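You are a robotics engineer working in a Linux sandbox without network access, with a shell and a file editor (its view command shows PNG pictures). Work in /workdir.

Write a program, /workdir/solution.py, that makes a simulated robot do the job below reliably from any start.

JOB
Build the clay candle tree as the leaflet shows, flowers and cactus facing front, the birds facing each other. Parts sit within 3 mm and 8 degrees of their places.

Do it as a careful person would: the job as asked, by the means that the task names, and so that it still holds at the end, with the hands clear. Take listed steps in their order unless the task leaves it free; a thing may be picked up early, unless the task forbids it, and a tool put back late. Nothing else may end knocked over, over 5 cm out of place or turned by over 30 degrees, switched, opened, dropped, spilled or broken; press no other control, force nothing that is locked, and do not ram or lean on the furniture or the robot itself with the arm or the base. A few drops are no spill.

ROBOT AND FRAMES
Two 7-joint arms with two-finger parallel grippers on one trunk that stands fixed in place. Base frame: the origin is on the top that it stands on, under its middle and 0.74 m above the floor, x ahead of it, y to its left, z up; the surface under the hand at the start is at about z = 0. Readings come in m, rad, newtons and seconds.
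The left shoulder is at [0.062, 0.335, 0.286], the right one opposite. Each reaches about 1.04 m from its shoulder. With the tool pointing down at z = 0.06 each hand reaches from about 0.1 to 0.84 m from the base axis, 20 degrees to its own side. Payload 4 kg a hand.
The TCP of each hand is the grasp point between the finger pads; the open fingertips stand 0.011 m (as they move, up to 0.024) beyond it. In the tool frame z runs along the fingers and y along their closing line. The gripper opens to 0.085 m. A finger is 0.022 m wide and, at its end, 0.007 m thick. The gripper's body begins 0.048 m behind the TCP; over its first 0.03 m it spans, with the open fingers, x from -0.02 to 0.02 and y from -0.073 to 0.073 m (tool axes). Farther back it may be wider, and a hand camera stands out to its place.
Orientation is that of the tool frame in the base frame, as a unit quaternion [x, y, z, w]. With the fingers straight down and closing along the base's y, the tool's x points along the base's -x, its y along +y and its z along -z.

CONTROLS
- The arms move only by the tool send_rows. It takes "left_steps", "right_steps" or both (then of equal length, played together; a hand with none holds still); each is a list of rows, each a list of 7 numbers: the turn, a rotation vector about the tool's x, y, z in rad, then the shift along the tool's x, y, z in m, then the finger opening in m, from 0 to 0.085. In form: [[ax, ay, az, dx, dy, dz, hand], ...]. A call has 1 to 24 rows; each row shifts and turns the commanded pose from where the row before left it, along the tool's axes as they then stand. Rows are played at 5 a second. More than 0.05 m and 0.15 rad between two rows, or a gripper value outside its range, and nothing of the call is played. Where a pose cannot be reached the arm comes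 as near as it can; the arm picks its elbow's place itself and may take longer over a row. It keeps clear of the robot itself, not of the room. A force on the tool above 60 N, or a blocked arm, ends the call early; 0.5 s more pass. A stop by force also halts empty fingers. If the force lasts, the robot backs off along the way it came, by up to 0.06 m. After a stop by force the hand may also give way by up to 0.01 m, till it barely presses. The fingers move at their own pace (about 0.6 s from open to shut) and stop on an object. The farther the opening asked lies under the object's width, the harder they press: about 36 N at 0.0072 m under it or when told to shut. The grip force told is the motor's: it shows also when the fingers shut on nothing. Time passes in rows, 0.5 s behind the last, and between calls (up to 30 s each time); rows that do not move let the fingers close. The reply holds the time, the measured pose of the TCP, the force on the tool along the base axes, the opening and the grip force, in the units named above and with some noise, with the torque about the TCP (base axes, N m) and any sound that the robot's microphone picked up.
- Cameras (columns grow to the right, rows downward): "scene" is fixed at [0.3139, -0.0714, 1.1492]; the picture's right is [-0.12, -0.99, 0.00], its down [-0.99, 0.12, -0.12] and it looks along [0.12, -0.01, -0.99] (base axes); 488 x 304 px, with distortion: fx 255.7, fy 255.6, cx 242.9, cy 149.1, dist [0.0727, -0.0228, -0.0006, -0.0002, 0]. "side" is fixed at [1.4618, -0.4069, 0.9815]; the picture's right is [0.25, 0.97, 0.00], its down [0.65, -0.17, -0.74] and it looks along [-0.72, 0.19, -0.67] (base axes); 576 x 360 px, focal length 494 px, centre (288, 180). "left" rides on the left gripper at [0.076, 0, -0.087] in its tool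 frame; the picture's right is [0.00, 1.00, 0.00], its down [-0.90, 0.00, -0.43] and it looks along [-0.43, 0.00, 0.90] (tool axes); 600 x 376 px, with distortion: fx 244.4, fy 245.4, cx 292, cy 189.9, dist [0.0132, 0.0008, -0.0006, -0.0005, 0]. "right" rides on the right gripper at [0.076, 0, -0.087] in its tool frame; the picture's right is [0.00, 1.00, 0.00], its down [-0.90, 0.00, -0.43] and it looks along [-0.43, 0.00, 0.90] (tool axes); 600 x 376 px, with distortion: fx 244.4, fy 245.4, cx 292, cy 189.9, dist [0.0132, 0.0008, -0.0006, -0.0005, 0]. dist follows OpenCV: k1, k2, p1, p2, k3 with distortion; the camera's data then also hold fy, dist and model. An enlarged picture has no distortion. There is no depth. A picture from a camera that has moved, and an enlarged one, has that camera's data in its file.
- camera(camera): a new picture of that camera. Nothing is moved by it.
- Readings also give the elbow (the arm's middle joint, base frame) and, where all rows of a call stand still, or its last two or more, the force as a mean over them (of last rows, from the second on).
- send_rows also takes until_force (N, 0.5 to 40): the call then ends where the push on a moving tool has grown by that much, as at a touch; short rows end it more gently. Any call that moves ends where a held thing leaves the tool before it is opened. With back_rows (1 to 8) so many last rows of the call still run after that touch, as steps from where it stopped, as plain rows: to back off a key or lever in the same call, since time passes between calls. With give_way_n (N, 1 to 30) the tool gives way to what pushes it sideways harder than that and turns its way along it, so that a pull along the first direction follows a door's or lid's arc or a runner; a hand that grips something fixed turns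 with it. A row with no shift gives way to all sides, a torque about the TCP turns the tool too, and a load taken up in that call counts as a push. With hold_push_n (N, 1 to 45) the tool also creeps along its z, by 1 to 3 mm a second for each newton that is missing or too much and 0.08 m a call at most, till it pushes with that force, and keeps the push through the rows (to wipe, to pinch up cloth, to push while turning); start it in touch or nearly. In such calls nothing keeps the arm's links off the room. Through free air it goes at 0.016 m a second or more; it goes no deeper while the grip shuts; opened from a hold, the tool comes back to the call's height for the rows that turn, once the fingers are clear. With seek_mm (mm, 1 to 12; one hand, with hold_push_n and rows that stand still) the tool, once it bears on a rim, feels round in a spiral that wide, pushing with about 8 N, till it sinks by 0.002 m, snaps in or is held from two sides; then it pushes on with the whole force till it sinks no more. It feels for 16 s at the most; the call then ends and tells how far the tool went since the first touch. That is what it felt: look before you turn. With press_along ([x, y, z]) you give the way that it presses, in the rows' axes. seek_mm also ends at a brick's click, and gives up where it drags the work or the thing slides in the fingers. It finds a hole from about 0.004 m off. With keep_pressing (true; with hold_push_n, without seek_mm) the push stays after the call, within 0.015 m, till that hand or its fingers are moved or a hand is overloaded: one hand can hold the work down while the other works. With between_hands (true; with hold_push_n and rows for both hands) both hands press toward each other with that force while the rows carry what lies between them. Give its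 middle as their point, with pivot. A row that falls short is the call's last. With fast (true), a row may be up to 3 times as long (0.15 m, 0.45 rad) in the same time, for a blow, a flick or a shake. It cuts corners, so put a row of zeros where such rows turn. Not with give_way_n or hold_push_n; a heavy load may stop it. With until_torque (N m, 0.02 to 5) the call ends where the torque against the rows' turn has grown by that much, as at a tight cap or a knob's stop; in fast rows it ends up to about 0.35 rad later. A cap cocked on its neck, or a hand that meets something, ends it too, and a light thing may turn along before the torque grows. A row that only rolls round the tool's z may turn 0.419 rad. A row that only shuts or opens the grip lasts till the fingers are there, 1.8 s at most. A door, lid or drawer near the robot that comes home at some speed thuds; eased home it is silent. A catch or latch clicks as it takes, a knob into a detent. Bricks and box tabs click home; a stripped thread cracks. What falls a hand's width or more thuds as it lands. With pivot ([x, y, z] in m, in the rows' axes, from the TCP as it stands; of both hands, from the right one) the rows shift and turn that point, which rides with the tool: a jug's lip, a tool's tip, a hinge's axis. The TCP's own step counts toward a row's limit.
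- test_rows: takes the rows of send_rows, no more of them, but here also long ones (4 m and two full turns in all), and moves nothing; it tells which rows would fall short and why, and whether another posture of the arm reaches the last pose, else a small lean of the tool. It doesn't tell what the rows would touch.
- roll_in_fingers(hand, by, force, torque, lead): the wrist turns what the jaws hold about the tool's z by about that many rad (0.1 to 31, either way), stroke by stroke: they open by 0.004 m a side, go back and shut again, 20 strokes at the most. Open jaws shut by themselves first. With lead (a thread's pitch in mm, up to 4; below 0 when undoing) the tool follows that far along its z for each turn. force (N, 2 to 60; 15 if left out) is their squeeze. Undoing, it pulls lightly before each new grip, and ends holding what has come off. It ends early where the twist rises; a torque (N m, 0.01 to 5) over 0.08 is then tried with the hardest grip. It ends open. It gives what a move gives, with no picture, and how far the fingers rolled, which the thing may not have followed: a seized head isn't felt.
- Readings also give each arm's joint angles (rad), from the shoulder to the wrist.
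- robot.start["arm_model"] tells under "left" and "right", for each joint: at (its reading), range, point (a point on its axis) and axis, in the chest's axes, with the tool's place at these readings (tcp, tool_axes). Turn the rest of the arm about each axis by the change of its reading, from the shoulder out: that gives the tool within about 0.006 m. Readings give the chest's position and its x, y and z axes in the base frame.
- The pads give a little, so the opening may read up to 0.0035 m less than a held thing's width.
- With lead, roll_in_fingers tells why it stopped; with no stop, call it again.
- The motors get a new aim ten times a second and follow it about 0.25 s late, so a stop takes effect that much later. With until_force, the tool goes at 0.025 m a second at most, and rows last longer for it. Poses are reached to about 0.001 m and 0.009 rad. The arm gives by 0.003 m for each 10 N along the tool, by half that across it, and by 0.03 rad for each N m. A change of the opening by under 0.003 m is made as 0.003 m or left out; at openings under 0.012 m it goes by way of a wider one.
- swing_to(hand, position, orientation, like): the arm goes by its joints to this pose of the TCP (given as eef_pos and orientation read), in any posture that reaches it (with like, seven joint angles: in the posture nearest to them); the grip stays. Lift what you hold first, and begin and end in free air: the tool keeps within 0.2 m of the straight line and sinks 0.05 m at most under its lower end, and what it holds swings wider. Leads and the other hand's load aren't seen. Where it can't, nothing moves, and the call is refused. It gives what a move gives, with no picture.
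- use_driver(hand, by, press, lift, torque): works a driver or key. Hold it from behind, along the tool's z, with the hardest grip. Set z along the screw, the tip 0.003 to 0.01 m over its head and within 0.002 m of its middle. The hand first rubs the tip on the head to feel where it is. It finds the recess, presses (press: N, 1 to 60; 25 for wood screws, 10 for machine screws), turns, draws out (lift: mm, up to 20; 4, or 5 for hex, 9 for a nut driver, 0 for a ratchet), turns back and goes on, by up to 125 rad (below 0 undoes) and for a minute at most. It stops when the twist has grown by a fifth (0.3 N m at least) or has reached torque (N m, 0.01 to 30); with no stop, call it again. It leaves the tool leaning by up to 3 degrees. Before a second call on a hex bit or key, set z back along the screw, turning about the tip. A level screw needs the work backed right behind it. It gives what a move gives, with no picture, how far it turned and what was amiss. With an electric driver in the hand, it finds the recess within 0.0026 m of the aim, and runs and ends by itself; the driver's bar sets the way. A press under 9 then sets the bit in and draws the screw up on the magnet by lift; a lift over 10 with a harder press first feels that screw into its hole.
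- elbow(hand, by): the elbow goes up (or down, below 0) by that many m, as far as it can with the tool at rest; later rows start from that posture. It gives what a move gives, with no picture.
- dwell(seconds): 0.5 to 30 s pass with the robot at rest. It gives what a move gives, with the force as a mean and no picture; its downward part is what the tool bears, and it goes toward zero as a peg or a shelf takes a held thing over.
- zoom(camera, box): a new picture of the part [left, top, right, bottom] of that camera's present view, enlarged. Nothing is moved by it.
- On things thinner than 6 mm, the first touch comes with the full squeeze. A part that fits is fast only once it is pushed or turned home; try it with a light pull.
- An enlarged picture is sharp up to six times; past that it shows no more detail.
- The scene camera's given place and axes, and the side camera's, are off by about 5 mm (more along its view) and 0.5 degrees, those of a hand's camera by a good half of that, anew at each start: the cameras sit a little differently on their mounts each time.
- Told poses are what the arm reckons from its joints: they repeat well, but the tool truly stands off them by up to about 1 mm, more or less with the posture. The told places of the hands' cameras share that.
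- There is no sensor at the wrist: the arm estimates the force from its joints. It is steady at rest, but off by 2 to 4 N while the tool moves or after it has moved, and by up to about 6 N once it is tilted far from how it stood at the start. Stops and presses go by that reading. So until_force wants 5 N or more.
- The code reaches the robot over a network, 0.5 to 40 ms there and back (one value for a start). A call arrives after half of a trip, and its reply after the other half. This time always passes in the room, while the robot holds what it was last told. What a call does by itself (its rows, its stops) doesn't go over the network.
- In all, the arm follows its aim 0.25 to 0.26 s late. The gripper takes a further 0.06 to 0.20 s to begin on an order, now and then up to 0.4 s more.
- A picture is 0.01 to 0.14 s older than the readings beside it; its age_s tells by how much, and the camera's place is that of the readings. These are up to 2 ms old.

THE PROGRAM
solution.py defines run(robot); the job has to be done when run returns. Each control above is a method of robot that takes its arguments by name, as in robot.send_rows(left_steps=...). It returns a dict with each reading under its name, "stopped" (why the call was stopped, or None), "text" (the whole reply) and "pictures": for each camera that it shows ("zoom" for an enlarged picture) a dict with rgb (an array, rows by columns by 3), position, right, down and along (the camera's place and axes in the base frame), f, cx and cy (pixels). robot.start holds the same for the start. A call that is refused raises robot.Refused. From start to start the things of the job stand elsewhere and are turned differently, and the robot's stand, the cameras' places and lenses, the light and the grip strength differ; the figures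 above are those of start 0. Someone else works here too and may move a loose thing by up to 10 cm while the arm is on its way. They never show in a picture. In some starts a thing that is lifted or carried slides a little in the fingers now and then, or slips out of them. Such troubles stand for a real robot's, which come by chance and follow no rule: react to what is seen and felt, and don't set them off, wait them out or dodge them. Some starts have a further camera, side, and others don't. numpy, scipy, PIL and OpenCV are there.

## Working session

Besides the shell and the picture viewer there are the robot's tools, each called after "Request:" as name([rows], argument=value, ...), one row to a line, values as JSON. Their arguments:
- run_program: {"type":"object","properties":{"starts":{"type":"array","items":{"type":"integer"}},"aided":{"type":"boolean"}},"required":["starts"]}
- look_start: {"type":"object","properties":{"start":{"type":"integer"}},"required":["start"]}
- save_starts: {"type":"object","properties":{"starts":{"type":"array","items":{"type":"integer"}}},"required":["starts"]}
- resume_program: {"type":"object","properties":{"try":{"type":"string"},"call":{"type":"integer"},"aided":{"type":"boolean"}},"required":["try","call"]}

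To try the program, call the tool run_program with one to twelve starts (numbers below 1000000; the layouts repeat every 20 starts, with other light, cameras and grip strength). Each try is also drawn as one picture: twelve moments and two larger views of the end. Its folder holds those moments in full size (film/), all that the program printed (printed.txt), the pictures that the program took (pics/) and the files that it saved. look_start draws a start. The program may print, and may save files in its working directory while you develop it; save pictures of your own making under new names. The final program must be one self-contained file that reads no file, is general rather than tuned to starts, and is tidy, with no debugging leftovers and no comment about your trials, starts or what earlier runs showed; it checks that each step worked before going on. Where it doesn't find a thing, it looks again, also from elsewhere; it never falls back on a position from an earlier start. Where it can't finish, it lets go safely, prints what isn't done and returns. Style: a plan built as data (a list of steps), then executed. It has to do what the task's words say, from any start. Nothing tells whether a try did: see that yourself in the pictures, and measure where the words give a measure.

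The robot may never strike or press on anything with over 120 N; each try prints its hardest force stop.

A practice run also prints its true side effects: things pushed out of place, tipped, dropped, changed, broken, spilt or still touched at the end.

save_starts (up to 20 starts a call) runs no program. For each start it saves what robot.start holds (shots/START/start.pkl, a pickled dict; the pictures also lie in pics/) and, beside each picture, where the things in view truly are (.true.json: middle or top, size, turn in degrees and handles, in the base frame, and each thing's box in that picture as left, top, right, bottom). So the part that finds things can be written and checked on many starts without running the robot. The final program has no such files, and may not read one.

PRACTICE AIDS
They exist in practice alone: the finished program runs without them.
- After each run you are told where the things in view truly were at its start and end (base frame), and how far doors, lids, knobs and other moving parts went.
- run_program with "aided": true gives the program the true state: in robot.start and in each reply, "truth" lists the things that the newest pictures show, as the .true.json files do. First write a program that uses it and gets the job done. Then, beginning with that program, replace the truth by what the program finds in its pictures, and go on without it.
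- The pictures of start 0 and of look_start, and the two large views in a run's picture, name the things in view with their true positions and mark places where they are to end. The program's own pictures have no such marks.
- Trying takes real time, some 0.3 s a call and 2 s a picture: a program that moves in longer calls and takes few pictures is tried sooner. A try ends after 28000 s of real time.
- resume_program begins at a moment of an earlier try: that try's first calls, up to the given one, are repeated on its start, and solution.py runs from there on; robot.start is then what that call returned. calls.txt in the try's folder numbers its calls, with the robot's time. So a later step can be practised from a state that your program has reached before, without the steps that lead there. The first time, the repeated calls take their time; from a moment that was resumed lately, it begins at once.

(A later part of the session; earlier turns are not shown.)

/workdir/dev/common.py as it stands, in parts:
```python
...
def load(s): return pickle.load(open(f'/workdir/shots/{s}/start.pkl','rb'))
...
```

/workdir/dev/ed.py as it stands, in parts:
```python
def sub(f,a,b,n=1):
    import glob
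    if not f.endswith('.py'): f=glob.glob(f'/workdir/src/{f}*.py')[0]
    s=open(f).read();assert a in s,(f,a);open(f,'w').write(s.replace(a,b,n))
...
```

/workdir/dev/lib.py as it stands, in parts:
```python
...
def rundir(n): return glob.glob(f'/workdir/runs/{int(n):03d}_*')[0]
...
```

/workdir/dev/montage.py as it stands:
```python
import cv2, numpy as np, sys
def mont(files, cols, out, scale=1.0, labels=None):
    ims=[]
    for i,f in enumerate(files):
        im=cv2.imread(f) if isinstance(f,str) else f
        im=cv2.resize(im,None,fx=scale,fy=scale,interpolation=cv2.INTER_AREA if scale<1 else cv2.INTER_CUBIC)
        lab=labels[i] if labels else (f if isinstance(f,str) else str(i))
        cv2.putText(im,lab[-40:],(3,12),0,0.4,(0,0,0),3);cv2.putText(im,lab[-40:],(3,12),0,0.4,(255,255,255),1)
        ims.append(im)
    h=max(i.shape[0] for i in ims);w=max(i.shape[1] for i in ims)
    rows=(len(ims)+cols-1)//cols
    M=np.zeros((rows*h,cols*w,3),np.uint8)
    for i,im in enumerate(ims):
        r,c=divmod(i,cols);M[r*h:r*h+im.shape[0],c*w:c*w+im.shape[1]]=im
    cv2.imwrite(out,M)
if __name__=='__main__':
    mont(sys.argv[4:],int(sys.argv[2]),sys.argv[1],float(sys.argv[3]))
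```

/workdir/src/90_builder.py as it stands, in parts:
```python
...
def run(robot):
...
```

```bash
cd /workdir; cat src/80_body.py src/90_builder.py
```

```text
# ---------------------------------------------------------------- moving and looking

class Setback(Exception):
    """Something went otherwise than planned, so the step has to be tried again."""


def separation(arm, postures, other, other_postures):
    """For each posture of one arm, the least gap to the other arm in any of its postures."""
    def balls(arm, postures):
        tools, pivots, _ = arm.chain(np.array(postures))
        return np.concatenate([link_balls(pivots), [apply(tool, HAND_BALLS) for tool in tools]], 1)

    theirs = balls(other, other_postures).reshape(-1, 3)
    return np.linalg.norm(balls(arm, postures)[:, :, None] - theirs, axis=3).min((1, 2)) - 0.13


class Body:
    """Carries out moves and takes pictures, keeping the arms' states up to date."""

    def __init__(self, robot):
        self.robot = robot
        self.arms = [Arm(side, robot.start) for side in ("left", "right")]
        self.world = World(self.arms)
        self.lenses = {name: View.of(picture) for name, picture in robot.start["pictures"].items()}

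    def other(self, arm):
        return self.arms[arm is self.arms[0]]

    def heed(self, arm, aim, reply):
        """Reads a move's reply and tells why it was stopped, if it was."""
        for either in self.arms:
            either.read(reply)
        distance, angle = gap_between(aim, arm.tool)
        arm.aim = arm.tool if reply["stopped"] or distance > 2.5 * MM or angle > 0.03 else aim
        if arm.load:
            arm.load.pose = arm.tool @ arm.in_hand
            if arm.opening < LEAST_WIDTH:
                self.world.lose(arm)
                raise Setback("the part slipped out")
        return reply["stopped"]

    def follow(self, arm, tools, **options):
        """Sends the rows that lead through these tool poses."""
        for batch in itertools.batched(tools, 24):
            steps = [inverse(one) @ other for one, other in zip([arm.aim, *batch], batch)]
            rows = [np.r_[turn_vector(step), step[:3, 3], arm.asked].tolist() for step in steps]
            stopped = self.heed(arm, batch[-1], self.robot.send_rows(**{arm.side + "_steps": rows}, **options))
            if stopped:
                return stopped
        return None

    def straight(self, arm, tool, stride=0.02, **options):
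        distance, angle = gap_between(arm.aim, tool)
        count = 1 + int(max(distance / stride, angle / 0.1))
        return self.follow(arm, [blend(arm.aim, tool, (n + 1) / count) for n in range(count)], **options)

    def settle(self, arm, tool):
        """Goes to a pose nearby through free air, and makes up for what the arm falls short by."""
        for _ in range(3):
            if self.straight(arm, tool):
                raise Setback("the hand met something")
            if gap_between(arm.tool, tool)[0] < 1.3 * MM:
                return
            arm.aim = arm.tool
        raise Setback("the hand cannot get there")

    def grip(self, arm, opening):
        if opening != arm.asked:
            arm.asked = opening
            self.follow(arm, [arm.aim])

    def swing(self, arm, goal):
        """Swings by the joints, in pieces that stay near enough to a straight line."""
        tools = arm.chain(np.linspace(arm.joints, goal, 3 + int(12 * effort(arm.joints, goal))))[0]
        way = tools[:, :3, 3]
        line = np.linspace(way[0], way[-1], len(way))
        if np.linalg.norm(way - line, axis=1).max() > 0.12 or way[:, 2].min() < line[:, 2].min() - 0.03:
            self.swing(arm, (arm.joints + goal) / 2)
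            return self.swing(arm, goal)
        try:
            stopped = self.heed(arm, tools[-1], self.robot.swing_to(
                hand=arm.side, position=way[-1].tolist(), like=goal.tolist(),
                orientation=Rotation.from_matrix(tools[-1, :3, :3]).as_quat().tolist()))
        except self.robot.Refused:
            stopped = self.follow(arm, arm.chain(np.linspace(arm.joints, goal, 2 * len(way)))[0][1:])
        if stopped:
            raise Setback("the arm was stopped on its way")

    def go(self, arm, goal, obstacles):
        path = route(arm, goal, obstacles)
        for posture in path:
            self.swing(arm, posture)
        return bool(path)

    def park(self, arm, gap, postures):
        """Folds an arm away, if need be, to leave a gap to the other arm in these postures."""
        other = self.other(arm)
        if arm.tool[2, 3] > 0.28 and separation(arm, [arm.joints], other, postures)[0] > gap:
            return
        parked = np.array([(turn, *folded[1:6], arm.joints[6]) for folded in FOLDED
                           for turn in np.arange(-2.8, 2.9, 0.2)])
        obstacles = Obstacles.of(self.world, arm)
        parked = parked[obstacles.allow(arm, parked)]
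        lack = np.maximum(gap + 0.05 - separation(arm, parked, other, postures), 0)
        for goal in parked[np.argsort(effort(parked, arm.joints) + 20 * lack)[:4]]:
            if effort(arm.joints, goal) < 0.3 or self.go(arm, goal, obstacles):
                return

    def travel(self, arm, goal, *later):
        """Brings an arm to a posture, with the other one out of its way there and `later`."""
        postures = np.concatenate([np.linspace(*ends, 5) for ends in itertools.pairwise([arm.joints, goal, *later])])
        for gap in (0.1, 0.3):
            self.park(self.other(arm), gap, postures[1:])
            if self.go(arm, goal, Obstacles.of(self.world, arm)):
                return
        raise Setback("there is no free way")

    def look_at(self, point, distance, arms, tilt=15, aside=0.0):
        """Brings a point into the picture of one of the arms, from a side it has not yet seen."""
        options = []
        for arm in arms:
            sight = arm.mount[:3, 3] + distance * arm.mount[:3, :3] @ unit(np.array([aside, -0.15, 1]))
            tools = np.array([pose(point) @ pointing_down(direction * DEG, tilt * DEG) @ pose(-sight)
                              for direction in ALL_ROUND])
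            postures = arm.reach(tools)
            tools, postures = tools[np.isfinite(postures[:, 0])], postures[np.isfinite(postures[:, 0])]
            if len(postures):
                free = Obstacles.of(self.world, arm, other=False).allow(arm, postures)
                earlier = [side for spot, side in arm.looks if np.linalg.norm(spot - point) < 0.1]
                for tool, posture in zip(tools[free], postures[free]):
                    sameness = sum(max(tool[:3, 1] @ side, 0) ** 2 for side in earlier)
                    options.append((effort(arm.joints, posture) + 8 * sameness, arm, posture))
        if not options:
            return None
        _, arm, posture = min(options, key=lambda option: option[0])
        self.travel(arm, posture)
        arm.looks.append((point, arm.tool[:3, 1]))
        return arm

    def view_of(self, camera, picture):
        view = View.of(picture, self.lenses[camera].grey, self.world.robot())
        return next((view.moved(arm.mount_error) for arm in self.arms if arm.side == camera), view)

    def wide(self, camera, picture=None):
        """A whole picture, which also tells how this camera shows grey."""
        view = self.view_of(camera, picture or self.robot.camera(camera=camera)["pictures"][camera])
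        grey = self.world.table_colour(view)
        if grey is not None or view.grey is None:
            view.grey = self.lenses[camera].grey = np.median(view.rgb, (0, 1)) if grey is None else grey
        return view

    def enlarged(self, camera, points, most=6):
        """A picture that is enlarged as far as it still holds the points."""
        lens = self.lenses[camera]
        for arm in self.arms:
            if arm.side == camera:
                lens.frame = arm.tool @ arm.mount @ arm.mount_error
        pixels = np.clip(lens.project(points), 0, lens.size)
        half = lens.size / 2 * np.clip(((np.ptp(pixels, axis=0) + 16) / lens.size).max(), 1 / most, 1)
        middle = np.clip((pixels.min(0) + pixels.max(0)) / 2, half, lens.size - half)
        reply = self.robot.zoom(camera=camera, box=np.r_[middle - half, middle + half].round(2).tolist())
        return self.view_of(camera, reply["pictures"]["zoom"])


# ---------------------------------------------------------------- building

HOVER, DROP = 4 * MM, 0.3 * MM
GOOD_FIT = 0.45
MOUNT_PLAY = freedom(np.eye(4), (3, 3, 4), (0.4, 0.4, 0.4))


def standing_play(shift, turn):
    return freedom(np.eye(4), (shift, shift, 0.7), (0.1, 0.1, turn))


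class Builder:
    """Finds the parts and works through the plan."""

    def __init__(self, robot):
        self.body = Body(robot)
        self.world, self.arms = self.body.world, self.body.arms
        self.built = {}
        self.current = None

    # ------------------------------------------------------------ finding things

    def inspect(self, camera):
        """Takes a wide look, and closer ones at all that is coloured and not yet well known."""
        view = self.body.wide(camera)
        if self.world.unexplored > LOOSE_HEIGHT:
            self.world.find_furniture(view)
        self.world.notice(view)
        spots = self.world.unexplained(view)
        for _ in range(3):
            if not len(spots) or self.world.complete():
                break
            pixels = view.project(spots)
            together = (np.abs(pixels[:, None] - pixels) < view.size / 8).all(2)
            chosen = together[together.sum(1).argmax()]
            self.world.notice(self.body.enlarged(camera, spots[chosen], 3))
            spots = spots[~chosen]

    def explore(self, point, distance, arms, *aim):
        arm = self.body.look_at(point, distance, arms, *aim)
        if arm:
            self.inspect(arm.side)
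        return arm

    def search(self, kind, near=None):
        """Looks round, from ever new places, till a loose part of this kind is known."""
        sweep = [apply(self.world.table, (x, y, 0)) for y in (-0.1, 0.1) for x in (0, 0.33, -0.33)]
        for point in ([] if near is None else [near, near]) + sweep:
            if self.world.loose(kind):
                return
            self.explore(point, 0.45, self.arms)
        if not self.world.loose(kind):
            raise Setback(f"no {kind.name} is to be seen")

    def calibrate(self, arm):
        """Measures the foot from several sides, and with it how the arm's camera sits."""
        self.search(FOOT)
        foot, views = max(self.world.loose(FOOT), key=lambda part: part.worth), []
        for distance, tilt, aside in ((0.36, 10, -0.55), (0.36, 10, 0.55), (0.3, 35, 0)):
            if self.explore(foot.middle() - UP * 0.03, distance, [arm], tilt, aside):
                views.append(self.body.enlarged(arm.side, foot.points()))
        others = self.world.around(foot)
        for reaches in ((14, 7, 3), (3, 1.5, 1)):
            fit = refine(views, FOOT.solids, foot.pose, standing_play(12, 3), others, reaches, MOUNT_PLAY)
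            views = [view.moved(fit.mount) for view in views]
            arm.mount_error = arm.mount_error @ fit.mount
            foot.pose = keyed_turn(views, FOOT, fit.pose) if reaches[0] > 3 else fit.pose
        if fit.agreement < GOOD_FIT:
            arm.mount_error = np.eye(4)
            raise Setback("the foot could not be measured")
        foot.worth = 1
        return foot

    def get_ready(self):
        for camera in ("scene", "left", "right"):
            self.world.find_furniture(self.body.wide(camera, self.body.robot.start["pictures"][camera]))
        self.explore(apply(self.world.table, (0, 0.1, 0)), 0.5, self.arms)
        self.world.find_furniture(self.body.wide("scene"))
        self.world.unexplored = LOOSE_HEIGHT
        for arm in sorted(self.arms, key=lambda arm: np.linalg.norm(arm.tool[:3, 3] - self.world.table[:3, 3])):
            foot = self.retrying(self.calibrate, arm)
        foot.base = foot
        self.built["foot"] = foot

    # ------------------------------------------------------------ measuring

    def target(self, step):
        return self.built[step.base].pose @ pose(np.multiply(step.place, MM), UP * step.turn * DEG)

    def measure(self, part, views, play, reaches=(4, 2, 1), borne=()):
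        """Fits a part, with those `borne` by it, to the views, and tells whether that went well."""
        solids = part.kind.solids + [s for other in borne for s in turned(other.solids(), inverse(part.pose))]
        fit = refine(views, solids, part.pose, play, self.world.around(part, *borne), reaches)
        if fit.agreement > GOOD_FIT:
            self.world.move(part, fit.pose)
        return fit.agreement > GOOD_FIT

    def check_load(self, arm):
        """Looks whether the held part has slid in the fingers, and takes note of where to."""
        part, before = arm.load, arm.load.pose
        view = self.body.enlarged(arm.side, part.points())
        if not self.measure(part, [view], freedom(arm.tool, (4, 0.3, 4), (0.3, 6, 2)), (6, 3, 1.5, 1)):
            raise Setback("the part does not sit in the fingers as it should")
        distance, angle = gap_between(before, part.pose)
        if distance < 2.5 * MM and angle < 4 * DEG:
            part.pose = before
        arm.in_hand = inverse(arm.tool) @ part.pose

    def measure_tree(self, views, base):
        """Measures the foot and then, one by one, the parts from there up to `base`."""
        foot = self.built["foot"]
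        if base is foot:
            self.world.move(foot, pose(foot.pose[:3, 3] * (1, 1, 0), UP * yaw_of(foot.pose)))
            on_pins = [part for part in self.built.values() if part.base is foot and part.kind in (CACTUS, PINEAPPLE)]
            if not self.measure(foot, views, standing_play(2, 0.7), borne=on_pins):
                raise Setback("the tree is not where it was")
            return
        self.measure_tree(views, base.base)
        seat = self.target(base.step)
        self.world.move(base, seat @ yawed(yaw_of(inverse(seat) @ base.pose)))
        self.measure(base, views, freedom(seat, (0.3, 0.3, 0.3), (0.7, 0.7, 1.5 * bool(base.kind.symmetry))))

    def relocate(self, arm, part):
        """Measures a part on the table from close by, and looks round if it is not there."""
        for _ in range(2):
            view = self.body.enlarged(arm.side, part.points(), 4)
            kind = part.kind
            if self.measure(part, [view], standing_play(4, 10 * (kind.symmetry in (1, 2))), (6, 3, 1.5)):
                if len(kind.keys):
                    part.pose = keyed_turn([view], kind, part.pose)
                    self.measure(part, [view], standing_play(1, 3), (1, 0.7))
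                part.worth = FULL_WORTH
                return
            part.worth = 0
            self.world.notice(self.body.wide(arm.side))
            if part not in self.world.parts:
                break
        self.world.forget(part)
        raise Setback(f"the {part.kind.name} is not where it was")

    # ------------------------------------------------------------ handling

    def pick(self, step):
        self.search(step.kind)
        holds, options = holds_of(step.kind), []
        for part in sorted(self.world.loose(step.kind), key=lambda part: np.linalg.norm(part.middle() - self.target(step)[:3, 3])):
            goal = Site(self.world, part, self.target(step), holds, step.depth * MM)
            site = Site(self.world, part, part.pose, holds)
            ways = best_ways(site, goal)
            if ways:
                break
        else:
            raise Setback("there is no way to take it")
        for _ in range(4):
            arm = ways[0].arm
            self.body.travel(arm, ways[0].posture, ways[1].posture)
            self.body.grip(arm, (ways[0].hold.width + OPENING_PLAY) * MM)
            self.world.notice(self.body.wide(arm.side))
            if part not in self.world.parts or part.kind is not step.kind:
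                raise Setback(f"the {step.kind.name} is not where it was")
            self.relocate(arm, part)
            site = Site(self.world, part, part.pose, holds)
            ways = best_ways(site, goal)
            if not ways:
                raise Setback("there is no way to take it")
            if ways[0].arm is arm and effort(arm.joints, ways[0].posture) < 0.4:
                break
        else:
            raise Setback("the part does not keep still")
        way = ways[0]
        self.body.settle(arm, raised(way.tool, site.rise))
        if self.body.straight(arm, way.tool, until_force=8):
            self.body.straight(arm, raised(way.tool, site.rise))
            raise Setback("the hand met something on its way down")
        self.body.grip(arm, 0)
        if abs(arm.opening - way.hold.width * MM) > 4 * MM:
            self.body.grip(arm, (way.hold.width + OPENING_PLAY) * MM)
            self.body.straight(arm, raised(way.tool, site.rise))
            raise Setback("the fingers missed the part")
        arm.load, arm.in_hand, arm.width = part, inverse(arm.tool) @ part.pose, way.hold.width
        view = self.body.enlarged(arm.side, part.points())
        self.measure(part, [view], on_table(1.5, 8 * bool(part.kind.symmetry)), (3, 1.5, 0.8))
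        arm.in_hand = inverse(arm.tool) @ part.pose
        self.body.straight(arm, raised(way.tool, site.rise))
        return arm

    def place(self, arm, step):
        part, kind, depth = arm.load, step.kind, step.depth * MM
        turns = np.arange(0, 360, 360 // kind.symmetry if kind.symmetry else 15) * DEG
        holds = [Hold(None, yawed(turn) @ inverse(arm.in_hand), arm.width, 0) for turn in turns]
        site = Site(self.world, part, self.target(step), holds, depth)
        ways = best_ways(site)
        if not ways:
            raise Setback("there is no way to set it down")
        self.body.travel(arm, ways[0].posture)

        def tool_at(height):
            seat = self.target(step) @ pose(UP * height)
            return kind.nearest_alike(seat, part.pose) @ inverse(arm.in_hand)

        foot, base = self.built["foot"], self.built[step.base]
        self.check_load(arm)
        first = self.body.enlarged(arm.side, np.r_[base.points(), foot.points()])
        first.robot += part.solids()
        self.measure_tree([first], base)
        self.world.notice(first)
        self.body.settle(arm, tool_at(depth + HOVER))
        near = base.points()[np.linalg.norm(base.points() - part.pose[:3, 3], axis=1) < 0.04]
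        second = self.body.enlarged(arm.side, np.r_[part.points(), near])
        second.robot += part.solids()
        self.measure_tree([first, second], base)
        self.body.settle(arm, tool_at(depth + HOVER / 2))
        stopped = (self.body.straight(arm, tool_at(depth - 6 * MM), 1.5 * MM, until_force=6)
                   or self.body.straight(arm, tool_at(DROP), 4 * MM, until_force=6))
        if stopped and apply(inverse(self.target(step)), part.pose[:3, 3])[2] > 2 * MM:
            self.body.straight(arm, tool_at(site.rise))
            raise Setback("the part does not go on")
        top = raised(arm.aim, site.rise)
        arm.load, part.base, part.step = None, base, step
        self.body.grip(arm, (arm.width + OPENING_PLAY) * MM)
        self.body.straight(arm, top)
        part.pose = kind.nearest_alike(self.target(step), part.pose)
        self.built[step.name] = part
        view = self.body.enlarged(arm.side, np.r_[part.points(), near])
        self.measure(part, [view], freedom(part.pose, (0.5, 0.5, 4), (2, 2, 4 * bool(kind.symmetry))), (6, 3, 1.5))

    def do(self, step):
        arm = next((arm for arm in self.arms if arm.load), None) or self.pick(step)
        self.place(arm, step)

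    def retrying(self, action, *arguments):
        for tries_left in range(2, -1, -1):
            try:
                return action(*arguments)
            except Setback as setback:
                print(f"setback: {setback}")
                if not tries_left:
                    raise


def run(robot):
    builder = Builder(robot)
    try:
        builder.get_ready()
        for step in PLAN:
            builder.retrying(builder.do, step)
    except Setback:
        print("not done:", ", ".join(step.name for step in PLAN if step.name not in builder.built))
```

```bash
cd /workdir; cat dev/hooks.py dev/lib.py dev/ed.py build.sh
```

```text
# ================= development instrumentation (not part of the final program)
import time as _time, pickle as _pickle, traceback as _tb
_FITS = []
_ST = {"n": 0, "t": 0.0, "pics": 0, "truth": None}
_T0 = _time.process_time()


def _f(x, d=1):
    return np.array2string(np.round(np.asarray(x, float), d), separator=",", suppress_small=True, max_line_width=300).replace(" ", "")


def _log(*a):
    line = f"{_ST['n']:4d} {_ST['t']:6.1f} " + " ".join(str(x) for x in a)
    with open("log.txt", "a") as f:
        f.write(line + "\n")


def _d(a, b):
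    c = inverse(a) @ b
    return _f(c[:3, 3] / MM) + _f(turn_vector(c) / DEG)


class _Proxy:
    def __init__(self, robot):
        self._r, self.start, self.Refused, self.replies = robot, robot.start, robot.Refused, []

    def __getattr__(self, name):
        def call(**kw):
            try:
                r = getattr(self._r, name)(**kw)
            except self.Refused as e:
                _log("REFUSED", name, str(e)[:200])
                self.replies.append((name, kw, str(e)))
                raise
            _ST["n"] += 1
            _ST["t"] = r.get("t", _ST["t"])
            if r.get("truth"):
                _ST["truth"] = r["truth"]
            self.replies.append((name, kw, {k: v for k, v in r.items() if k != "pictures"}))
            if r.get("stopped"):
                _log("STOPPED", name, r["stopped"])
            return r
        return call


def _wrap(cls, name, after=None, before=None):
    old = getattr(cls, name)

    def new(self, *a, **k):
        keep = before(self, *a, **k) if before else None
        out = old(self, *a, **k)
        if after:
            after(self, keep, out, *a, **k)
        return out
    setattr(cls, name, new)


def _overlay(view, solids, others, name):
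    im = np.ascontiguousarray(view.rgb[..., ::-1].astype(np.uint8))
    e = outline(view, solids, others)
    if e:
        im[:] = (255 * (im / 255.0) ** 0.6).astype(np.uint8)
        px = view.project(e.points)
        sc = view.focal / np.median(view.local(e.points)[:, 2]) * MM
        off, plain = find_edges(view, e, px, max(2, int(sc)), int(2.5 + 0.4 * sc))
        for (x, y), o, p in zip(px.astype(int), off, plain):
            im[max(y, 0), max(x, 0)] = (0, 255, 255) if p > 0.3 and abs(o) < np.hypot(1, 0.5 * sc) else (0, 0, 255) if p > 0.3 else (255, 0, 0)
    cv2.imwrite(name, im, [cv2.IMWRITE_JPEG_QUALITY, 92])


_refine = refine


def refine(views, solids, guess, free, others=(), reaches=(4, 2, 1), mount_free=np.zeros((0, 6)), **k):
    fit = _refine(views, solids, guess, free, others, reaches, mount_free, **k)
    name = next((kind.name for kind in KIT if kind.solids[0] is solids[0]), "?")
    _log("  fit", name, len(views), "agree %.2f" % fit.agreement, "moved", _d(guess, fit.pose), "sd", _f(np.sqrt(np.diag(fit.doubt))[:3] / MM, 2),
         "at", _f(fit.pose[:3, 3] / MM), "yaw %.1f lean %.1f" % (yaw_of(fit.pose) / DEG, lean_of(fit.pose) / DEG),
         *(["mount", _d(np.eye(4), fit.mount)] if len(mount_free) else []))
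    _FITS.append((_ST["n"], name, [(v.frame, v.focal, v.centre, v.size, v.grey, [tuple(s) for s in v.robot], getattr(v, "call", None)) for v in views], [tuple(s) for s in solids], guess, free, [tuple(s) for s in others], reaches, fit.pose, fit.agreement))
    if views:
        _overlay(views[-1].moved(fit.mount), turned(solids, fit.pose), others, _ST.get("dir", "") + f"ov_{_ST['n']:04d}_{name.replace(' ', '_')}.jpg")
    return fit


_wrap(Body, "straight", lambda s, k, out, arm, tool, *a, **kw: _log("  straight", arm.side[0], "%.1f" % (k / MM), "err", _f((arm.tool - tool)[:3, 3] / MM), _f(turn_vector(arm.tool @ inverse(tool)) / DEG), "F", _f(arm.force), kw or ""),
      lambda s, arm, tool, *a, **kw: gap_between(arm.tool, tool)[0])
_wrap(Body, "view_of", lambda s, k, out, *a: setattr(out, "call", _ST["n"]))
_wrap(Body, "grip", lambda s, k, out, arm, o: _log("  grip", arm.side[0], o, "->", arm.opening, "drift", _d(k, arm.tool)), lambda s, arm, o: arm.tool)
_wrap(Body, "swing", lambda s, k, out, arm, goal: _log("  swing", arm.side[0], _f(goal, 2), "off %.2f" % np.abs(goal - arm.joints).max(), _f(arm.tool[:3, 3] / MM, 0)))
def _desc(p):
    return f"{p.kind.name.replace(' ', '_')}{_f(p.pose[:2, 3] / MM, 0).replace('.', '')}{p.worth:.2f}" + ("L" if lean_of(p.pose) > 0.3 else "")


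def _noticed(s, k, out, *a, **kw):
    old = {p: (kind, at, d) for p, kind, at, d in k}
    news = ["-" + d for p, (_, _, d) in old.items() if p not in s.parts]
    news += [("~" if p in old else "+") + _desc(p) for p in s.parts if p not in old or old[p][0] is not p.kind or np.linalg.norm(old[p][1] - p.pose[:3, 3]) > 0.012]
    if news:
        _log("  notice", *news)


_wrap(World, "notice", _noticed, lambda s, *a, **kw: [(p, p.kind, p.pose[:3, 3].copy(), _desc(p)) for p in s.parts])
_wrap(Builder, "get_ready", lambda s, k, out: _log("READY", len(s.world.parts), *sorted(map(_desc, s.world.parts))))
_wrap(World, "find_furniture", lambda s, k, out, *a: _log("  furniture", _f(s.table[:2, 3] / MM, 0), "%.0f" % (yaw_of(s.table) / DEG), _f(s.leaflet[:2, 3] / MM, 0), "%.0f" % (yaw_of(s.leaflet) / DEG)))
_wrap(Builder, "do", before=lambda s, step: _log("STEP", step.name, "cpu %.0f" % (_time.process_time() - _T0)))
_wrap(Builder, "calibrate", lambda s, k, out, arm: _log("CALIBRATED", arm.side, _d(np.eye(4), arm.mount_error)))
_wrap(Builder, "check_load", lambda s, k, out, arm, *a: _log("  in hand", _f(arm.in_hand[:3, 3] / MM), "change", _d(k, arm.in_hand)), lambda s, arm, *a: arm.in_hand)
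_wrap(Builder, "place", lambda s, k, out, arm, step, *a: _log("PLACED", step.name, _d(step.kind.nearest_alike(s.target(step), s.built[step.name].pose), s.built[step.name].pose)))
_init = Setback.__init__


def _setback(self, *a):
    _log("SETBACK", *a)
    _init(self, *a)


Setback.__init__ = _setback
_run = run


def run(robot):
    proxy = _Proxy(robot)
    try:
        _run(proxy)
    except Exception:
        _log(_tb.format_exc())
        print(_tb.format_exc()[-1500:])
    else:
        print(" " * 3000)
    _log("END cpu %.0f" % (_time.process_time() - _T0))
    _pickle.dump(_FITS, open("fits.pkl", "wb"))
    _pickle.dump(proxy.replies, open("replies.pkl", "wb"))
    _pickle.dump({k: v for k, v in robot.start.items() if k != "pictures"}, open("start.pkl", "wb"))
import glob,sys
sys.path.insert(0,'/workdir/dev')
from common import loadpic,load,truth
from montage import mont
for _f in sorted(glob.glob('/workdir/src/*.py')):
    exec(compile(open(_f).read(),_f,'exec'),globals())
NM={'clay tree foot':'foot','clay cactus':'cactus','clay pineapple':'pineapple','yellow clay flower':'yellow flower','pink clay flower':'pink flower','clay bird':'bird','candle cup':'cup','red candle':'candle'}
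KN={k.name:k for k in KIT}
def edge_overlay(im,view,solids,col=(0,255,255),scale=1):
    v=View(view.frame,view.focal*scale,view.centre*scale,view.size*scale)
    d,w=render(v,solids)
    e=(w!=np.roll(w,1,0))|(w!=np.roll(w,1,1))
    im[e]=col
    return im

import pickle,os,re,time
def rundir(n): return glob.glob(f'/workdir/runs/{int(n):03d}_*')[0]
def start_of(n):
    r=rundir(n)
    st=pickle.load(open(r+'/start.pkl','rb')) if os.path.exists(r+'/start.pkl') else dict(load(int(r.split('start')[-1])))
    st['pictures']={os.path.basename(f)[4:-4]:loadpic(f) for f in glob.glob(r+'/pics/000_*.png')}
    return st
def calls_of(n):
    """yields (call number, name, kw, reply with pictures)"""
    r=rundir(n);files=[f for f in sorted(glob.glob(r+'/pics/*.png'),key=lambda f:int(os.path.basename(f).split('_')[0])) if not os.path.basename(f).startswith('000_')];i=0;c=0
    for name,kw,rep in pickle.load(open(r+'/replies.pkl','rb')):
        if isinstance(rep,str): yield c,name,kw,rep;continue
        c+=1
        if name in('camera','zoom'):
            f=files[i];i+=1;rep['file']=f
        yield c,name,kw,rep
class Fake:
    class Refused(Exception): pass
    def __init__(s,n): s.start=start_of(n)
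def replay(n,upto=10**9):
    """yields (call, body, camera, is_zoom, picture loader)"""
    b=Body(Fake(n))
    for cam in('scene','left','right'): b.world.find_furniture(b.wide(cam,b.robot.start['pictures'][cam]))
    for c,name,kw,rep in calls_of(n):
        if c>upto: break
        if isinstance(rep,str): continue
        if 'left_eef_pos' in rep:
            for a in b.arms: a.read(rep)
        if 'file' in rep: yield c,b,kw['camera'],name=='zoom',(lambda f=rep['file']:loadpic(f))
def hooks():
    os.makedirs('/tmp/ov',exist_ok=True)
    for f in glob.glob('/tmp/ov/*'): os.remove(f)
    exec(open('/workdir/dev/hooks.py').read().replace('with open("log.txt", "a") as f:\n        f.write(line + "\\n")','print(line)'),globals())
    _ST['dir']='/tmp/ov/'
def sub(f,a,b,n=1):
    import glob
    if not f.endswith('.py'): f=glob.glob(f'/workdir/src/{f}*.py')[0]
    s=open(f).read();assert a in s,(f,a);open(f,'w').write(s.replace(a,b,n))
def between(f,a,b,new):
    import glob
    if not f.endswith('.py'): f=glob.glob(f'/workdir/src/{f}*.py')[0]
    s=open(f).read();i=s.index(a);j=s.index(b,i+1) if b else len(s);open(f,'w').write(s[:i]+new+s[j:])
#!/bin/bash
# build.sh [final] [extra python appended]
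cd /workdir
cat src/*.py > solution.py
if [ "$1" != final ]; then cat dev/hooks.py >> solution.py; [ -n "$1" ] && printf '\n%s\n' "$1" >> solution.py; fi
python3 -c "exec(open('solution.py').read())" && wc -l solution.py
```

```bash
cd /workdir; python3 - <<'E'
import sys; sys.path.insert(0,'dev')
from ed import *
sub('dev/lib.py',"def rundir(n): return glob.glob(f'/workdir/runs/{int(n):03d}_*')[0]","def rundir(n):\n    a,*b=str(n).split('.')\n    return glob.glob(f'/workdir/runs/{int(a):03d}_'+(f'start{b[0]}' if b else '*'))[0]")
E
for s in 9 0 1 2; do ls -l --time-style=full-iso runs/011_start$s/log.txt runs/011_start$s/film.png runs/011_start$s/pics/000_scene.png| awk '{print $7,$9}'; done; ls runs/011_start9 | grep -v ov_ ; grep -E "SETBACK|STOPPED|PLACED|STEP|READY|CALIB" runs/011_start9/log.txt | cut -c1-200
```

```text
00:00:00.000000000 runs/011_start9/film.png
22:37:07.450354091 runs/011_start9/log.txt
00:00:00.000000000 runs/011_start9/pics/000_scene.png
00:00:00.000000000 runs/011_start0/film.png
22:27:39.903416069 runs/011_start0/log.txt
00:00:00.000000000 runs/011_start0/pics/000_scene.png
00:00:00.000000000 runs/011_start1/film.png
22:25:26.725972848 runs/011_start1/log.txt
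00:00:00.000000000 runs/011_start1/pics/000_scene.png
00:00:00.000000000 runs/011_start2/film.png
22:31:55.075620790 runs/011_start2/log.txt
00:00:00.000000000 runs/011_start2/pics/000_scene.png
calls.txt
film
film.png
fits.pkl
log.txt
pics
printed.txt
replies.pkl
solution.py
start.pkl
  25   33.3 CALIBRATED left [1.3,1.4,3.6][-0.3,0.,-0.4]
  41   58.2 CALIBRATED right [-1.5,2.8,5.4][0.1,-0.1,0.2]
  41   58.2 READY 18 bird[122,16]0.60 bird[630,-407]0.60 cactus[281,-56]0.60 candle[577,-553]0.60 candle[59,43]0.55 candle[89,-73]0.60 cup[264,-154]0.60 cup[658,-253]0.60 foot[395,-221]1.00 long_bough
  41   58.2 STEP cactus cpu 16
  63   90.2 PLACED cactus [-0.1,-0.1,0.1][-0.,-0.,0.2]
  63   90.2 STEP left pineapple cpu 22
  83  122.8 STOPPED send_rows stopped in row 5 (left hand): the force on the tool changed by as much as was asked; the commanded pose now lies on the row's line, as far along as the tool got
  84  124.0 SETBACK the part does not go on
  84  124.0 STEP left pineapple cpu 27
  96  134.9 PLACED left pineapple [-0.4,-0.4,0.7][-0.1,0.1,0.]
  96  134.9 STEP right pineapple cpu 29
 122  181.3 PLACED right pineapple [0.5,0.7,0.5][-0.1,-0.1,-0.]
 122  181.3 STEP long bough cpu 40
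 147  224.8 PLACED long bough [0.2,-0.1,0.2][0.2,0.1,0.2]
 147  224.8 STEP left yellow flower cpu 44
 168  250.7 PLACED left yellow flower [0.1,0.3,0.3][-0.1,-0.3,0.1]
 168  250.7 STEP right yellow flower cpu 48
 189  281.5 PLACED right yellow flower [0.3,-1.8,0.4][-0.2,-0.8,-0.4]
 189  281.5 STEP left pink flower cpu 52
 209  307.4 PLACED left pink flower [-0.8,2.1,-0.1][0.2,1.,0.6]
 209  307.4 STEP right pink flower cpu 55
 229  333.9 PLACED right pink flower [-0.1,-1.,0.1][-0.,0.1,0.3]
 229  333.9 STEP tall bead cpu 57
 253  366.9 PLACED tall bead [-0.,0.7,0.8][-0.5,0.4,-0.8]
 253  366.9 STEP short bough cpu 62
 282  408.5 PLACED short bough [0.2,0.,0.2][0.3,0.,0.1]
 282  408.5 STEP short bead cpu 67
 303  433.5 PLACED short bead [0.5,-0.5,-0.2][-0.3,-0.2,-1.9]
 303  433.5 STEP left bird cpu 70
 323  455.6 PLACED left bird [-0.4,-0.9,0.4][-0.5,-0.,-1.3]
 323  455.6 STEP right bird cpu 73
 348  497.2 PLACED right bird [-0.8,-0.6,1.3][-0.2,0.1,0.6]
 348  497.2 STEP top cup cpu 80
 370  525.3 PLACED top cup [0.1,-0.3,-0.1][0.,0.4,-0.]
 370  525.3 STEP left cup cpu 84
 392  550.7 PLACED left cup [0.4,-0.,-0.8][-0.8,0.,0.]
 392  550.7 STEP right cup cpu 87
 411  574.8 PLACED right cup [-0.,0.2,2.7][-1.7,1.,0.]
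 411  574.8 STEP top candle cpu 90
 430  602.9 STOPPED send_rows stopped in row 2 (right hand): the force on the tool changed by as much as was asked; the commanded pose now lies on the row's line, as far along as the tool got
 431  604.4 SETBACK the part does not go on
 431  604.4 STEP top candle cpu 95
 439  610.2 SETBACK the hand cannot get there
 439  610.2 STEP top candle cpu 96
 447  618.2 STOPPED send_rows stopped in row 2 (right hand): the force on the tool changed by as much as was asked; the commanded pose now lies on the row's line, as far along as the tool got
 448  619.8 SETBACK the part does not go on
```

```bash
cd /workdir; grep -n "STEP top candle" runs/011_start9/log.txt | head -1; awk '/STEP top candle/{c++} c==1' runs/011_start9/log.txt | cut -c1-180
```

```text
461: 411  574.8 STEP top candle cpu 90
 411  574.8 STEP top candle cpu 90
 412  577.8   swing l [0.2,0.05,0.,1.4,0.,1.7,2.47] off 0.18 [383.,264.,434.]
 413  580.4   swing r [-0.15,-0.14,-0.07,1.97,-0.03,1.32,-1.38] off 0.01 [300.,-338.,312.]
 414  584.0   swing r [0.94,0.23,-0.6,2.31,0.21,0.65,-1.7] off 0.02 [88.,-71.,138.]
 415  584.9   grip r 0.031 -> 0.0311 drift [0.2,0.2,1.][0.6,-0.2,-0.]
 417  584.9   fit candle 1 agree 0.98 moved [0.5,0.2,0.2][-0.,-0.,0.] sd [0.26,0.07,0.62] at [89.2,-70.3,0.2] yaw 0.0 lean 0.0
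 418  586.4   straight r 1.3 err [0.1,-0.1,0.6] [0.3,0.1,0.] F [0.8,-0.5,-1.] 
 419  590.3   straight r 85.6 err [0.,-0.3,-0.1] [0.1,0.1,0.1] F [0.7,0.6,0.8] {'until_force': 8}
 420  591.4   grip r 0 -> 0.0178 drift [0.,0.,0.][0.,0.,0.]
 421  591.4   fit candle 1 agree 0.83 moved [-0.1,-0.,0.][0.,0.,0.] sd [0.05,0.04,0.] at [89.1,-70.3,0.2] yaw 0.0 lean 0.0
 422  593.2   straight r 85.1 err [-0.3,-0.8,0.2] [0.1,0.2,-0.] F [0.,0.6,-1.5] 
 423  596.6   swing r [0.3,0.1,0.,1.61,-0.01,1.43,-1.78] off 0.01 [397.,-221.,350.]
 424  596.6   fit candle 1 agree 0.94 moved [1.9,-0.9,2.1][0.1,1.7,-0.5] sd [0.09,0.54,1.1] at [396.,-222.5,299.6] yaw -85.1 lean 2.0
 424  596.6   in hand [1.9,0.7,50.2] change [1.9,-0.9,2.1][0.1,1.7,-0.5]
 425  596.6   fit foot 1 agree 0.84 moved [-1.5,-0.,-0.5][-0.,0.,0.2] sd [0.09,0.1,0.44] at [395.4,-221.,-0.5] yaw 51.1 lean 0.0
 425  596.6   fit cup 1 agree 0.93 moved [0.1,0.2,-0.2][-1.1,-0.4,-0.] sd [0.14,0.15,0.27] at [395.5,-220.8,191.3] yaw -24.4 lean 1.2
 426  598.6   straight r 68.6 err [0.,0.1,-0.7] [0.1,-0.1,0.1] F [0.2,-1.,1.2] 
 427  598.6   fit foot 2 agree 0.82 moved [0.1,0.,0.1][0.,-0.,-0.1] sd [0.07,0.1,0.36] at [395.4,-221.,0.1] yaw 51.0 lean 0.0
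 427  598.6   fit cup 2 agree 0.94 moved [0.2,0.,-0.2][-1.3,-0.9,-0.] sd [0.1,0.13,0.24] at [395.6,-221.,191.9] yaw -24.5 lean 1.6
 428  599.9   straight r 0.9 err [0.3,-0.1,0.4] [0.1,-0.,-0.1] F [0.3,-0.9,0.6] 
 429  601.6   straight r 8.4 err [0.4,0.1,0.4] [0.1,-0.,0.] F [-0.6,-0.5,1.9] {'until_force': 6}
 430  602.9 STOPPED send_rows stopped in row 2 (right hand): the force on the tool changed by as much as was asked; the commanded pose now lies on the row's line, as far along as t
 430  602.9   straight r 8.1 err [0.1,-0.,3.7] [0.1,-0.,0.] F [-0.3,-0.2,3.] {'until_force': 6}
 431  604.4   straight r 81.1 err [-0.1,0.,0.5] [0.1,-0.,0.] F [-0.6,-0.6,-2.9] 
 431  604.4 SETBACK the part does not go on
```

```bash
cd /workdir; cat > dev/tr.py <<'E'
"""tr.py run.start from to name...: truth of named things over calls"""
import sys,pickle,glob,numpy as np
a,b=sys.argv[1].split('.')
r=glob.glob(f'/workdir/runs/{int(a):03d}_start{b}')[0]
lo,hi=int(sys.argv[2]),int(sys.argv[3]);names=sys.argv[4:]
c=0;last={}
for name,kw,rep in pickle.load(open(r+'/replies.pkl','rb')):
    if isinstance(rep,str): continue
    c+=1
    if lo<=c<=hi and rep.get('truth'):
        T=rep['truth'];T=T if isinstance(T,list) else T.get('things',T)
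        out=[]
        for t in T:
            if any(n in t['name'] for n in names):
                s=' '.join(f"{k[:4]}={np.round(np.array(v)*1000).astype(int).tolist() if k in('middle','top','size') else v}" for k,v in t.items() if k not in('name','box','boxes','handles') and 'box' not in k)
                if s not in last: out.append(t['name']+' '+s);last[s]=1
        if out: print(c,name,kw.get('camera',''),' | '.join(out))
E
python3 dev/tr.py 11.1 60 93 pineapple foot | cut -c1-400; awk '/STEP left pineapple/{c++} c==1' runs/011_start1/log.txt | cut -c1-170
```

```text
60 swing_to  clay tree foot cent=[0.355, -0.216, 0.103] size=[166, 166, 205] yaw=118.0 tilt=0 foot=[0.0, 0.205] | clay pineapple cent=[0.292, 0.028, 0.027] size=[25, 25, 54] yaw=-127.0 tilt=0 foot=[0.0, 0.054] | clay pineapple cent=[0.212, 0.229, 0.027] size=[25, 25, 54] yaw=153.0 tilt=0 foot=[0.0, 0.054]
66 send_rows  clay pineapple cent=[0.292, 0.027, 0.027] size=[25, 25, 54] yaw=-127.0 tilt=1 foot=[0.0, 0.055]
68 send_rows  clay pineapple cent=[0.292, 0.028, 0.101] size=[25, 25, 54] yaw=-127.0 tilt=1 foot=[0.074, 0.128]
69 swing_to  clay pineapple cent=[0.414, -0.233, 0.214] size=[25, 25, 54] yaw=-174.0 tilt=1 foot=[0.187, 0.241]
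70 swing_to  clay pineapple cent=[0.414, -0.232, 0.123] size=[25, 25, 54] yaw=-174.0 tilt=1 foot=[0.096, 0.15]
72 zoom right clay pineapple cent=[0.414, -0.232, 0.123] size=[25, 25, 54] yaw=-174.0 tilt=1 foot=[0.096, 0.151]
73 send_rows  clay pineapple cent=[0.414, -0.233, 0.067] size=[25, 25, 54] yaw=-174.0 tilt=1 foot=[0.039, 0.094]
75 send_rows  clay pineapple cent=[0.413, -0.232, 0.064] size=[25, 25, 54] yaw=-174.0 tilt=1 foot=[0.037, 0.091]
76 send_rows  clay pineapple cent=[0.413, -0.232, 0.063] size=[25, 25, 54] yaw=-174.0 tilt=1 foot=[0.036, 0.09]
78 swing_to  clay pineapple cent=[0.413, -0.232, 0.122] size=[25, 25, 54] yaw=-174.0 tilt=1 foot=[0.095, 0.15]
80 zoom right clay pineapple cent=[0.413, -0.232, 0.123] size=[25, 25, 54] yaw=-174.0 tilt=1 foot=[0.095, 0.15]
81 send_rows  clay pineapple cent=[0.414, -0.233, 0.066] size=[25, 25, 54] yaw=-174.0 tilt=1 foot=[0.039, 0.094]
83 send_rows  clay pineapple cent=[0.414, -0.232, 0.064] size=[25, 25, 54] yaw=-174.0 tilt=1 foot=[0.037, 0.092]
84 send_rows  clay pineapple cent=[0.414, -0.232, 0.063] size=[25, 25, 54] yaw=-174.0 tilt=1 foot=[0.036, 0.09]
85 send_rows  clay pineapple cent=[0.413, -0.232, 0.124] size=[25, 25, 54] yaw=-174.0 tilt=1 foot=[0.096, 0.151]
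86 swing_to  clay pineapple cent=[0.413, -0.232, 0.123] size=[25, 25, 54] yaw=-174.0 tilt=1 foot=[0.096, 0.15]
89 send_rows  clay pineapple cent=[0.413, -0.233, 0.066] size=[25, 25, 54] yaw=-174.0 tilt=1 foot=[0.039, 0.094]
93 send_rows  clay pineapple cent=[0.413, -0.232, 0.123] size=[25, 25, 54] yaw=-174.0 tilt=1 foot=[0.096, 0.151]
  58   81.9 STEP left pineapple cpu 17
  59   85.2   swing r [0.47,0.45,0.,1.67,-0.28,1.24,-0.88] off 0.01 [372.,-80.,210.]
  60   87.0   swing r [0.87,0.56,0.,1.79,-0.21,0.87,-0.99] off 0.01 [294.,27.,115.]
  61   87.9   grip r 0.038 -> 0.0379 drift [0.,0.,0.][0.,0.,0.]
  62   87.9   notice +pineapple[212,228]0.52
  63   87.9   fit pineapple 1 agree 0.82 moved [0.3,-0.6,0.7][-0.,-0.1,0.] sd [0.3,0.1,0.53] at [293.1,26.9,0.7] yaw 0.0 lean 0.1
  64   89.4   straight r 1.5 err [-0.1,-0.1,0.1] [-0.,-0.1,0.1] F [-1.5,0.2,-1.6] 
  65   92.9   straight r 73.8 err [-0.3,-0.,-0.4] [-0.,0.,0.1] F [-1.5,-1.2,-0.4] {'until_force': 8}
  66   94.1   grip r 0 -> 0.0228 drift [-0.1,-0.1,-0.2][0.,0.,0.]
  67   94.1   fit pineapple 1 agree 0.73 moved [-0.1,-0.8,-0.][0.,0.,0.] sd [0.06,0.06,0.] at [293.,26.1,0.7] yaw 0.0 lean 0.1
  68   95.5   straight r 73.9 err [-0.1,0.3,-0.1] [-0.,-0.1,0.1] F [0.6,1.5,-2.1] 
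  69   99.4   swing r [0.12,0.27,0.,1.83,-0.18,1.11,-1.11] off 0.02 [416.,-236.,229.]
  70  100.9   swing r [0.12,0.41,0.,1.98,-0.22,0.83,-1.04] off 0.01 [415.,-236.,138.]
  71  100.9   fit pineapple 1 agree 0.86 moved [0.2,1.1,-0.2][0.9,0.3,3.2] sd [0.24,0.43,0.59] at [414.8,-233.8,96.3] yaw -43.5 lean 1.2
  71  100.9   in hand [5.7,0.7,41.1] change [-0.,-0.,-0.][-0.,-0.,0.]
  72  100.9   fit foot 1 agree 0.84 moved [-0.,0.5,0.1][0.,0.1,0.1] sd [0.16,0.14,0.31] at [355.3,-217.1,0.1] yaw 118.1 lean 0.1
  73  102.6   straight r 56.4 err [0.3,-0.1,0.4] [0.3,-0.1,-0.] F [-0.4,0.1,-2.3] 
  74  102.6   fit foot 2 agree 0.81 moved [0.2,-0.1,-0.4][0.,0.1,0.1] sd [0.1,0.1,0.16] at [355.3,-216.9,-0.4] yaw 118.3 lean 0.1
  75  103.5   straight r 2.9 err [-0.6,0.6,-0.1] [0.3,-0.1,-0.] F [-1.3,1.3,0.5] 
  76  104.9 STOPPED send_rows stopped in row 4 (right hand): the force on the tool changed by as much as was asked; the commanded pose now lies on the row's line, as far 
  76  104.9   straight r 7.9 err [-0.5,0.,7.] [0.3,-0.1,-0.] F [-1.1,-0.3,-0.1] {'until_force': 6}
  77  106.0   straight r 59.8 err [0.2,0.3,-0.2] [-0.4,0.,-0.1] F [-0.1,0.,-0.8] 
  77  106.0 SETBACK the part does not go on
```

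```bash
cd /workdir; python3 dev/tr.py 11.9 410 448 candle foot | cut -c1-330; python3 dev/tr.py 11.2 236 264 "pink clay" foot long | cut -c1-330; awk '/STEP right pink/{c++} c==1' runs/011_start2/log.txt | grep -E "fit|grip" | cut -c1-170
```

```text
410 send_rows  clay tree foot cent=[0.396, -0.221, 0.103] size=[166, 166, 205] yaw=51.0 tilt=0 foot=[0.0, 0.205] | candle cup cent=[0.493, -0.102, 0.138] size=[42, 42, 36] yaw=-161.0 tilt=0 foot=[0.12, 0.156] | candle cup cent=[0.396, -0.22, 0.21] size=[42, 42, 36] yaw=-4.0 tilt=0 foot=[0.192, 0.228]
429 send_rows  candle cup cent=[0.396, -0.22, 0.211] size=[42, 42, 36] yaw=-3.0 tilt=4 foot=[0.191, 0.23]
430 send_rows  candle cup cent=[0.396, -0.22, 0.211] size=[42, 42, 36] yaw=-3.0 tilt=3 foot=[0.191, 0.23]
431 send_rows  candle cup cent=[0.396, -0.22, 0.21] size=[42, 42, 36] yaw=-3.0 tilt=0 foot=[0.192, 0.228]
437 send_rows  candle cup cent=[0.397, -0.22, 0.21] size=[42, 42, 36] yaw=-3.0 tilt=0 foot=[0.192, 0.228]
440 swing_to  candle cup cent=[0.397, -0.221, 0.21] size=[42, 42, 36] yaw=-3.0 tilt=0 foot=[0.192, 0.228]
445 send_rows  candle cup cent=[0.396, -0.22, 0.21] size=[42, 42, 36] yaw=-3.0 tilt=1 foot=[0.192, 0.228]
446 send_rows  candle cup cent=[0.396, -0.22, 0.21] size=[42, 42, 36] yaw=-3.0 tilt=2 foot=[0.192, 0.229]
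447 send_rows  candle cup cent=[0.397, -0.22, 0.21] size=[42, 42, 36] yaw=-3.0 tilt=2 foot=[0.191, 0.229]
236 zoom left clay tree foot cent=[0.299, -0.157, 0.103] size=[166, 166, 205] yaw=-83.0 tilt=0 foot=[0.0, 0.205] | long bough cent=[0.299, -0.156, 0.104] size=[326, 38, 57] yaw=97.0 tilt=0 foot=[0.076, 0.133] | pink clay flower cent=[0.417, -0.265, 0.025] size=[34, 20, 49] yaw=166.0 tilt=1 foot=[0.0, 0.049] | pink clay flower ce
237 send_rows  pink clay flower cent=[0.416, -0.265, 0.093] size=[34, 20, 49] yaw=166.0 tilt=1 foot=[0.068, 0.117]
238 swing_to  pink clay flower cent=[0.308, -0.257, 0.197] size=[34, 20, 49] yaw=97.0 tilt=1 foot=[0.172, 0.221]
241 send_rows  pink clay flower cent=[0.308, -0.257, 0.145] size=[34, 20, 49] yaw=97.0 tilt=1 foot=[0.121, 0.17]
243 send_rows  pink clay flower cent=[0.308, -0.257, 0.144] size=[34, 20, 49] yaw=97.0 tilt=1 foot=[0.119, 0.169]
244 send_rows  long bough cent=[0.299, -0.157, 0.105] size=[326, 38, 57] yaw=97.0 tilt=2 foot=[0.07, 0.14] | pink clay flower cent=[0.309, -0.257, 0.137] size=[34, 20, 49] yaw=97.0 tilt=1 foot=[0.113, 0.162] | pink clay flower cent=[0.287, -0.057, 0.132] size=[34, 20, 49] yaw=96.0 tilt=2 foot=[0.107, 0.157]
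245 send_rows  pink clay flower cent=[0.309, -0.257, 0.137] size=[34, 20, 49] yaw=97.0 tilt=1 foot=[0.112, 0.162] | pink clay flower cent=[0.286, -0.057, 0.132] size=[34, 20, 49] yaw=97.0 tilt=2 foot=[0.107, 0.157]
246 send_rows  long bough cent=[0.299, -0.157, 0.104] size=[326, 38, 57] yaw=97.0 tilt=0 foot=[0.076, 0.133] | pink clay flower cent=[0.307, -0.256, 0.198] size=[34, 20, 49] yaw=97.0 tilt=1 foot=[0.173, 0.223] | pink clay flower cent=[0.286, -0.055, 0.128] size=[34, 20, 49] yaw=97.0 tilt=0 foot=[0.103, 0.152]
247 swing_to  pink clay flower cent=[0.308, -0.257, 0.197] size=[34, 20, 49] yaw=97.0 tilt=1 foot=[0.172, 0.222]
249 zoom left pink clay flower cent=[0.308, -0.257, 0.197] size=[34, 20, 49] yaw=97.0 tilt=1 foot=[0.173, 0.222]
250 send_rows  pink clay flower cent=[0.309, -0.256, 0.144] size=[34, 20, 49] yaw=98.0 tilt=0 foot=[0.12, 0.169]
251 zoom left pink clay flower cent=[0.309, -0.256, 0.145] size=[34, 20, 49] yaw=98.0 tilt=0 foot=[0.12, 0.169]
252 send_rows  pink clay flower cent=[0.308, -0.257, 0.144] size=[34, 20, 49] yaw=98.0 tilt=1 foot=[0.119, 0.169]
253 send_rows  pink clay flower cent=[0.309, -0.257, 0.137] size=[34, 20, 49] yaw=98.0 tilt=1 foot=[0.112, 0.162]
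255 send_rows  pink clay flower cent=[0.308, -0.256, 0.197] size=[34, 20, 49] yaw=98.0 tilt=0 foot=[0.172, 0.222]
256 swing_to  pink clay flower cent=[0.309, -0.256, 0.197] size=[34, 20, 49] yaw=98.0 tilt=0 foot=[0.173, 0.222]
260 zoom left pink clay flower cent=[0.309, -0.256, 0.145] size=[34, 20, 49] yaw=98.0 tilt=0 foot=[0.12, 0.17]
261 send_rows  pink clay flower cent=[0.308, -0.257, 0.144] size=[34, 20, 49] yaw=98.0 tilt=1 foot=[0.119, 0.168]
262 send_rows  pink clay flower cent=[0.286, -0.057, 0.132] size=[34, 20, 49] yaw=97.0 tilt=2 foot=[0.107, 0.158]
264 send_rows  pink clay flower cent=[0.307, -0.257, 0.198] size=[34, 20, 49] yaw=98.0 tilt=1 foot=[0.173, 0.222]
 230  371.4   grip l 0.033 -> 0.0328 drift [0.,0.,0.][0.,0.,0.]
 232  371.4   fit pink flower 1 agree 0.93 moved [0.6,0.4,-0.][-0.,-0.,8.1] sd [0.24,0.11,0.54] at [415.6,-265.4,-0.] yaw 165.6 lean 0.0
 235  377.2   grip l 0 -> 0.0201 drift [0.2,-0.1,-0.9][0.,0.,0.]
 236  377.2   fit pink flower 1 agree 0.95 moved [-0.1,-2.4,-0.][-0.,0.,-0.] sd [0.07,0.04,0.] at [416.2,-263.1,-0.] yaw 165.6 lean 0.0
 239  382.8   fit pink flower 1 agree 0.91 moved [0.8,1.7,0.4][0.1,-0.1,0.1] sd [0.1,0.32,0.46] at [307.8,-255.2,172.4] yaw 96.4 lean 0.1
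 240  382.8   fit foot 1 agree 0.76 moved [-0.9,-0.,0.3][0.,0.,0.3] sd [0.16,0.35,0.52] at [298.9,-154.3,0.3] yaw -82.5 lean 0.0
 240  382.8   fit long bough 1 agree 0.89 moved [-0.,-0.2,0.][0.4,-0.3,-0.] sd [0.21,0.26,0.28] at [298.7,-154.3,76.3] yaw -83.2 lean 0.5
 242  384.6   fit foot 2 agree 0.73 moved [0.2,0.,0.5][0.,-0.,0.2] sd [0.08,0.2,0.33] at [299.,-154.4,0.5] yaw -82.4 lean 0.0
 242  384.6   fit long bough 2 agree 0.83 moved [-0.,-0.3,-0.3][0.4,-0.5,-0.2] sd [0.15,0.23,0.24] at [298.7,-154.5,76.2] yaw -83.2 lean 0.7
```

```bash
cd /workdir/runs/011_start9; python3 ../../dev/montage.py /tmp/m.png 2 1 ov_0421_candle.jpg ov_0424_candle.jpg ov_0427_cup.jpg ov_0441_candle.jpg
```

```text
(no output)
```

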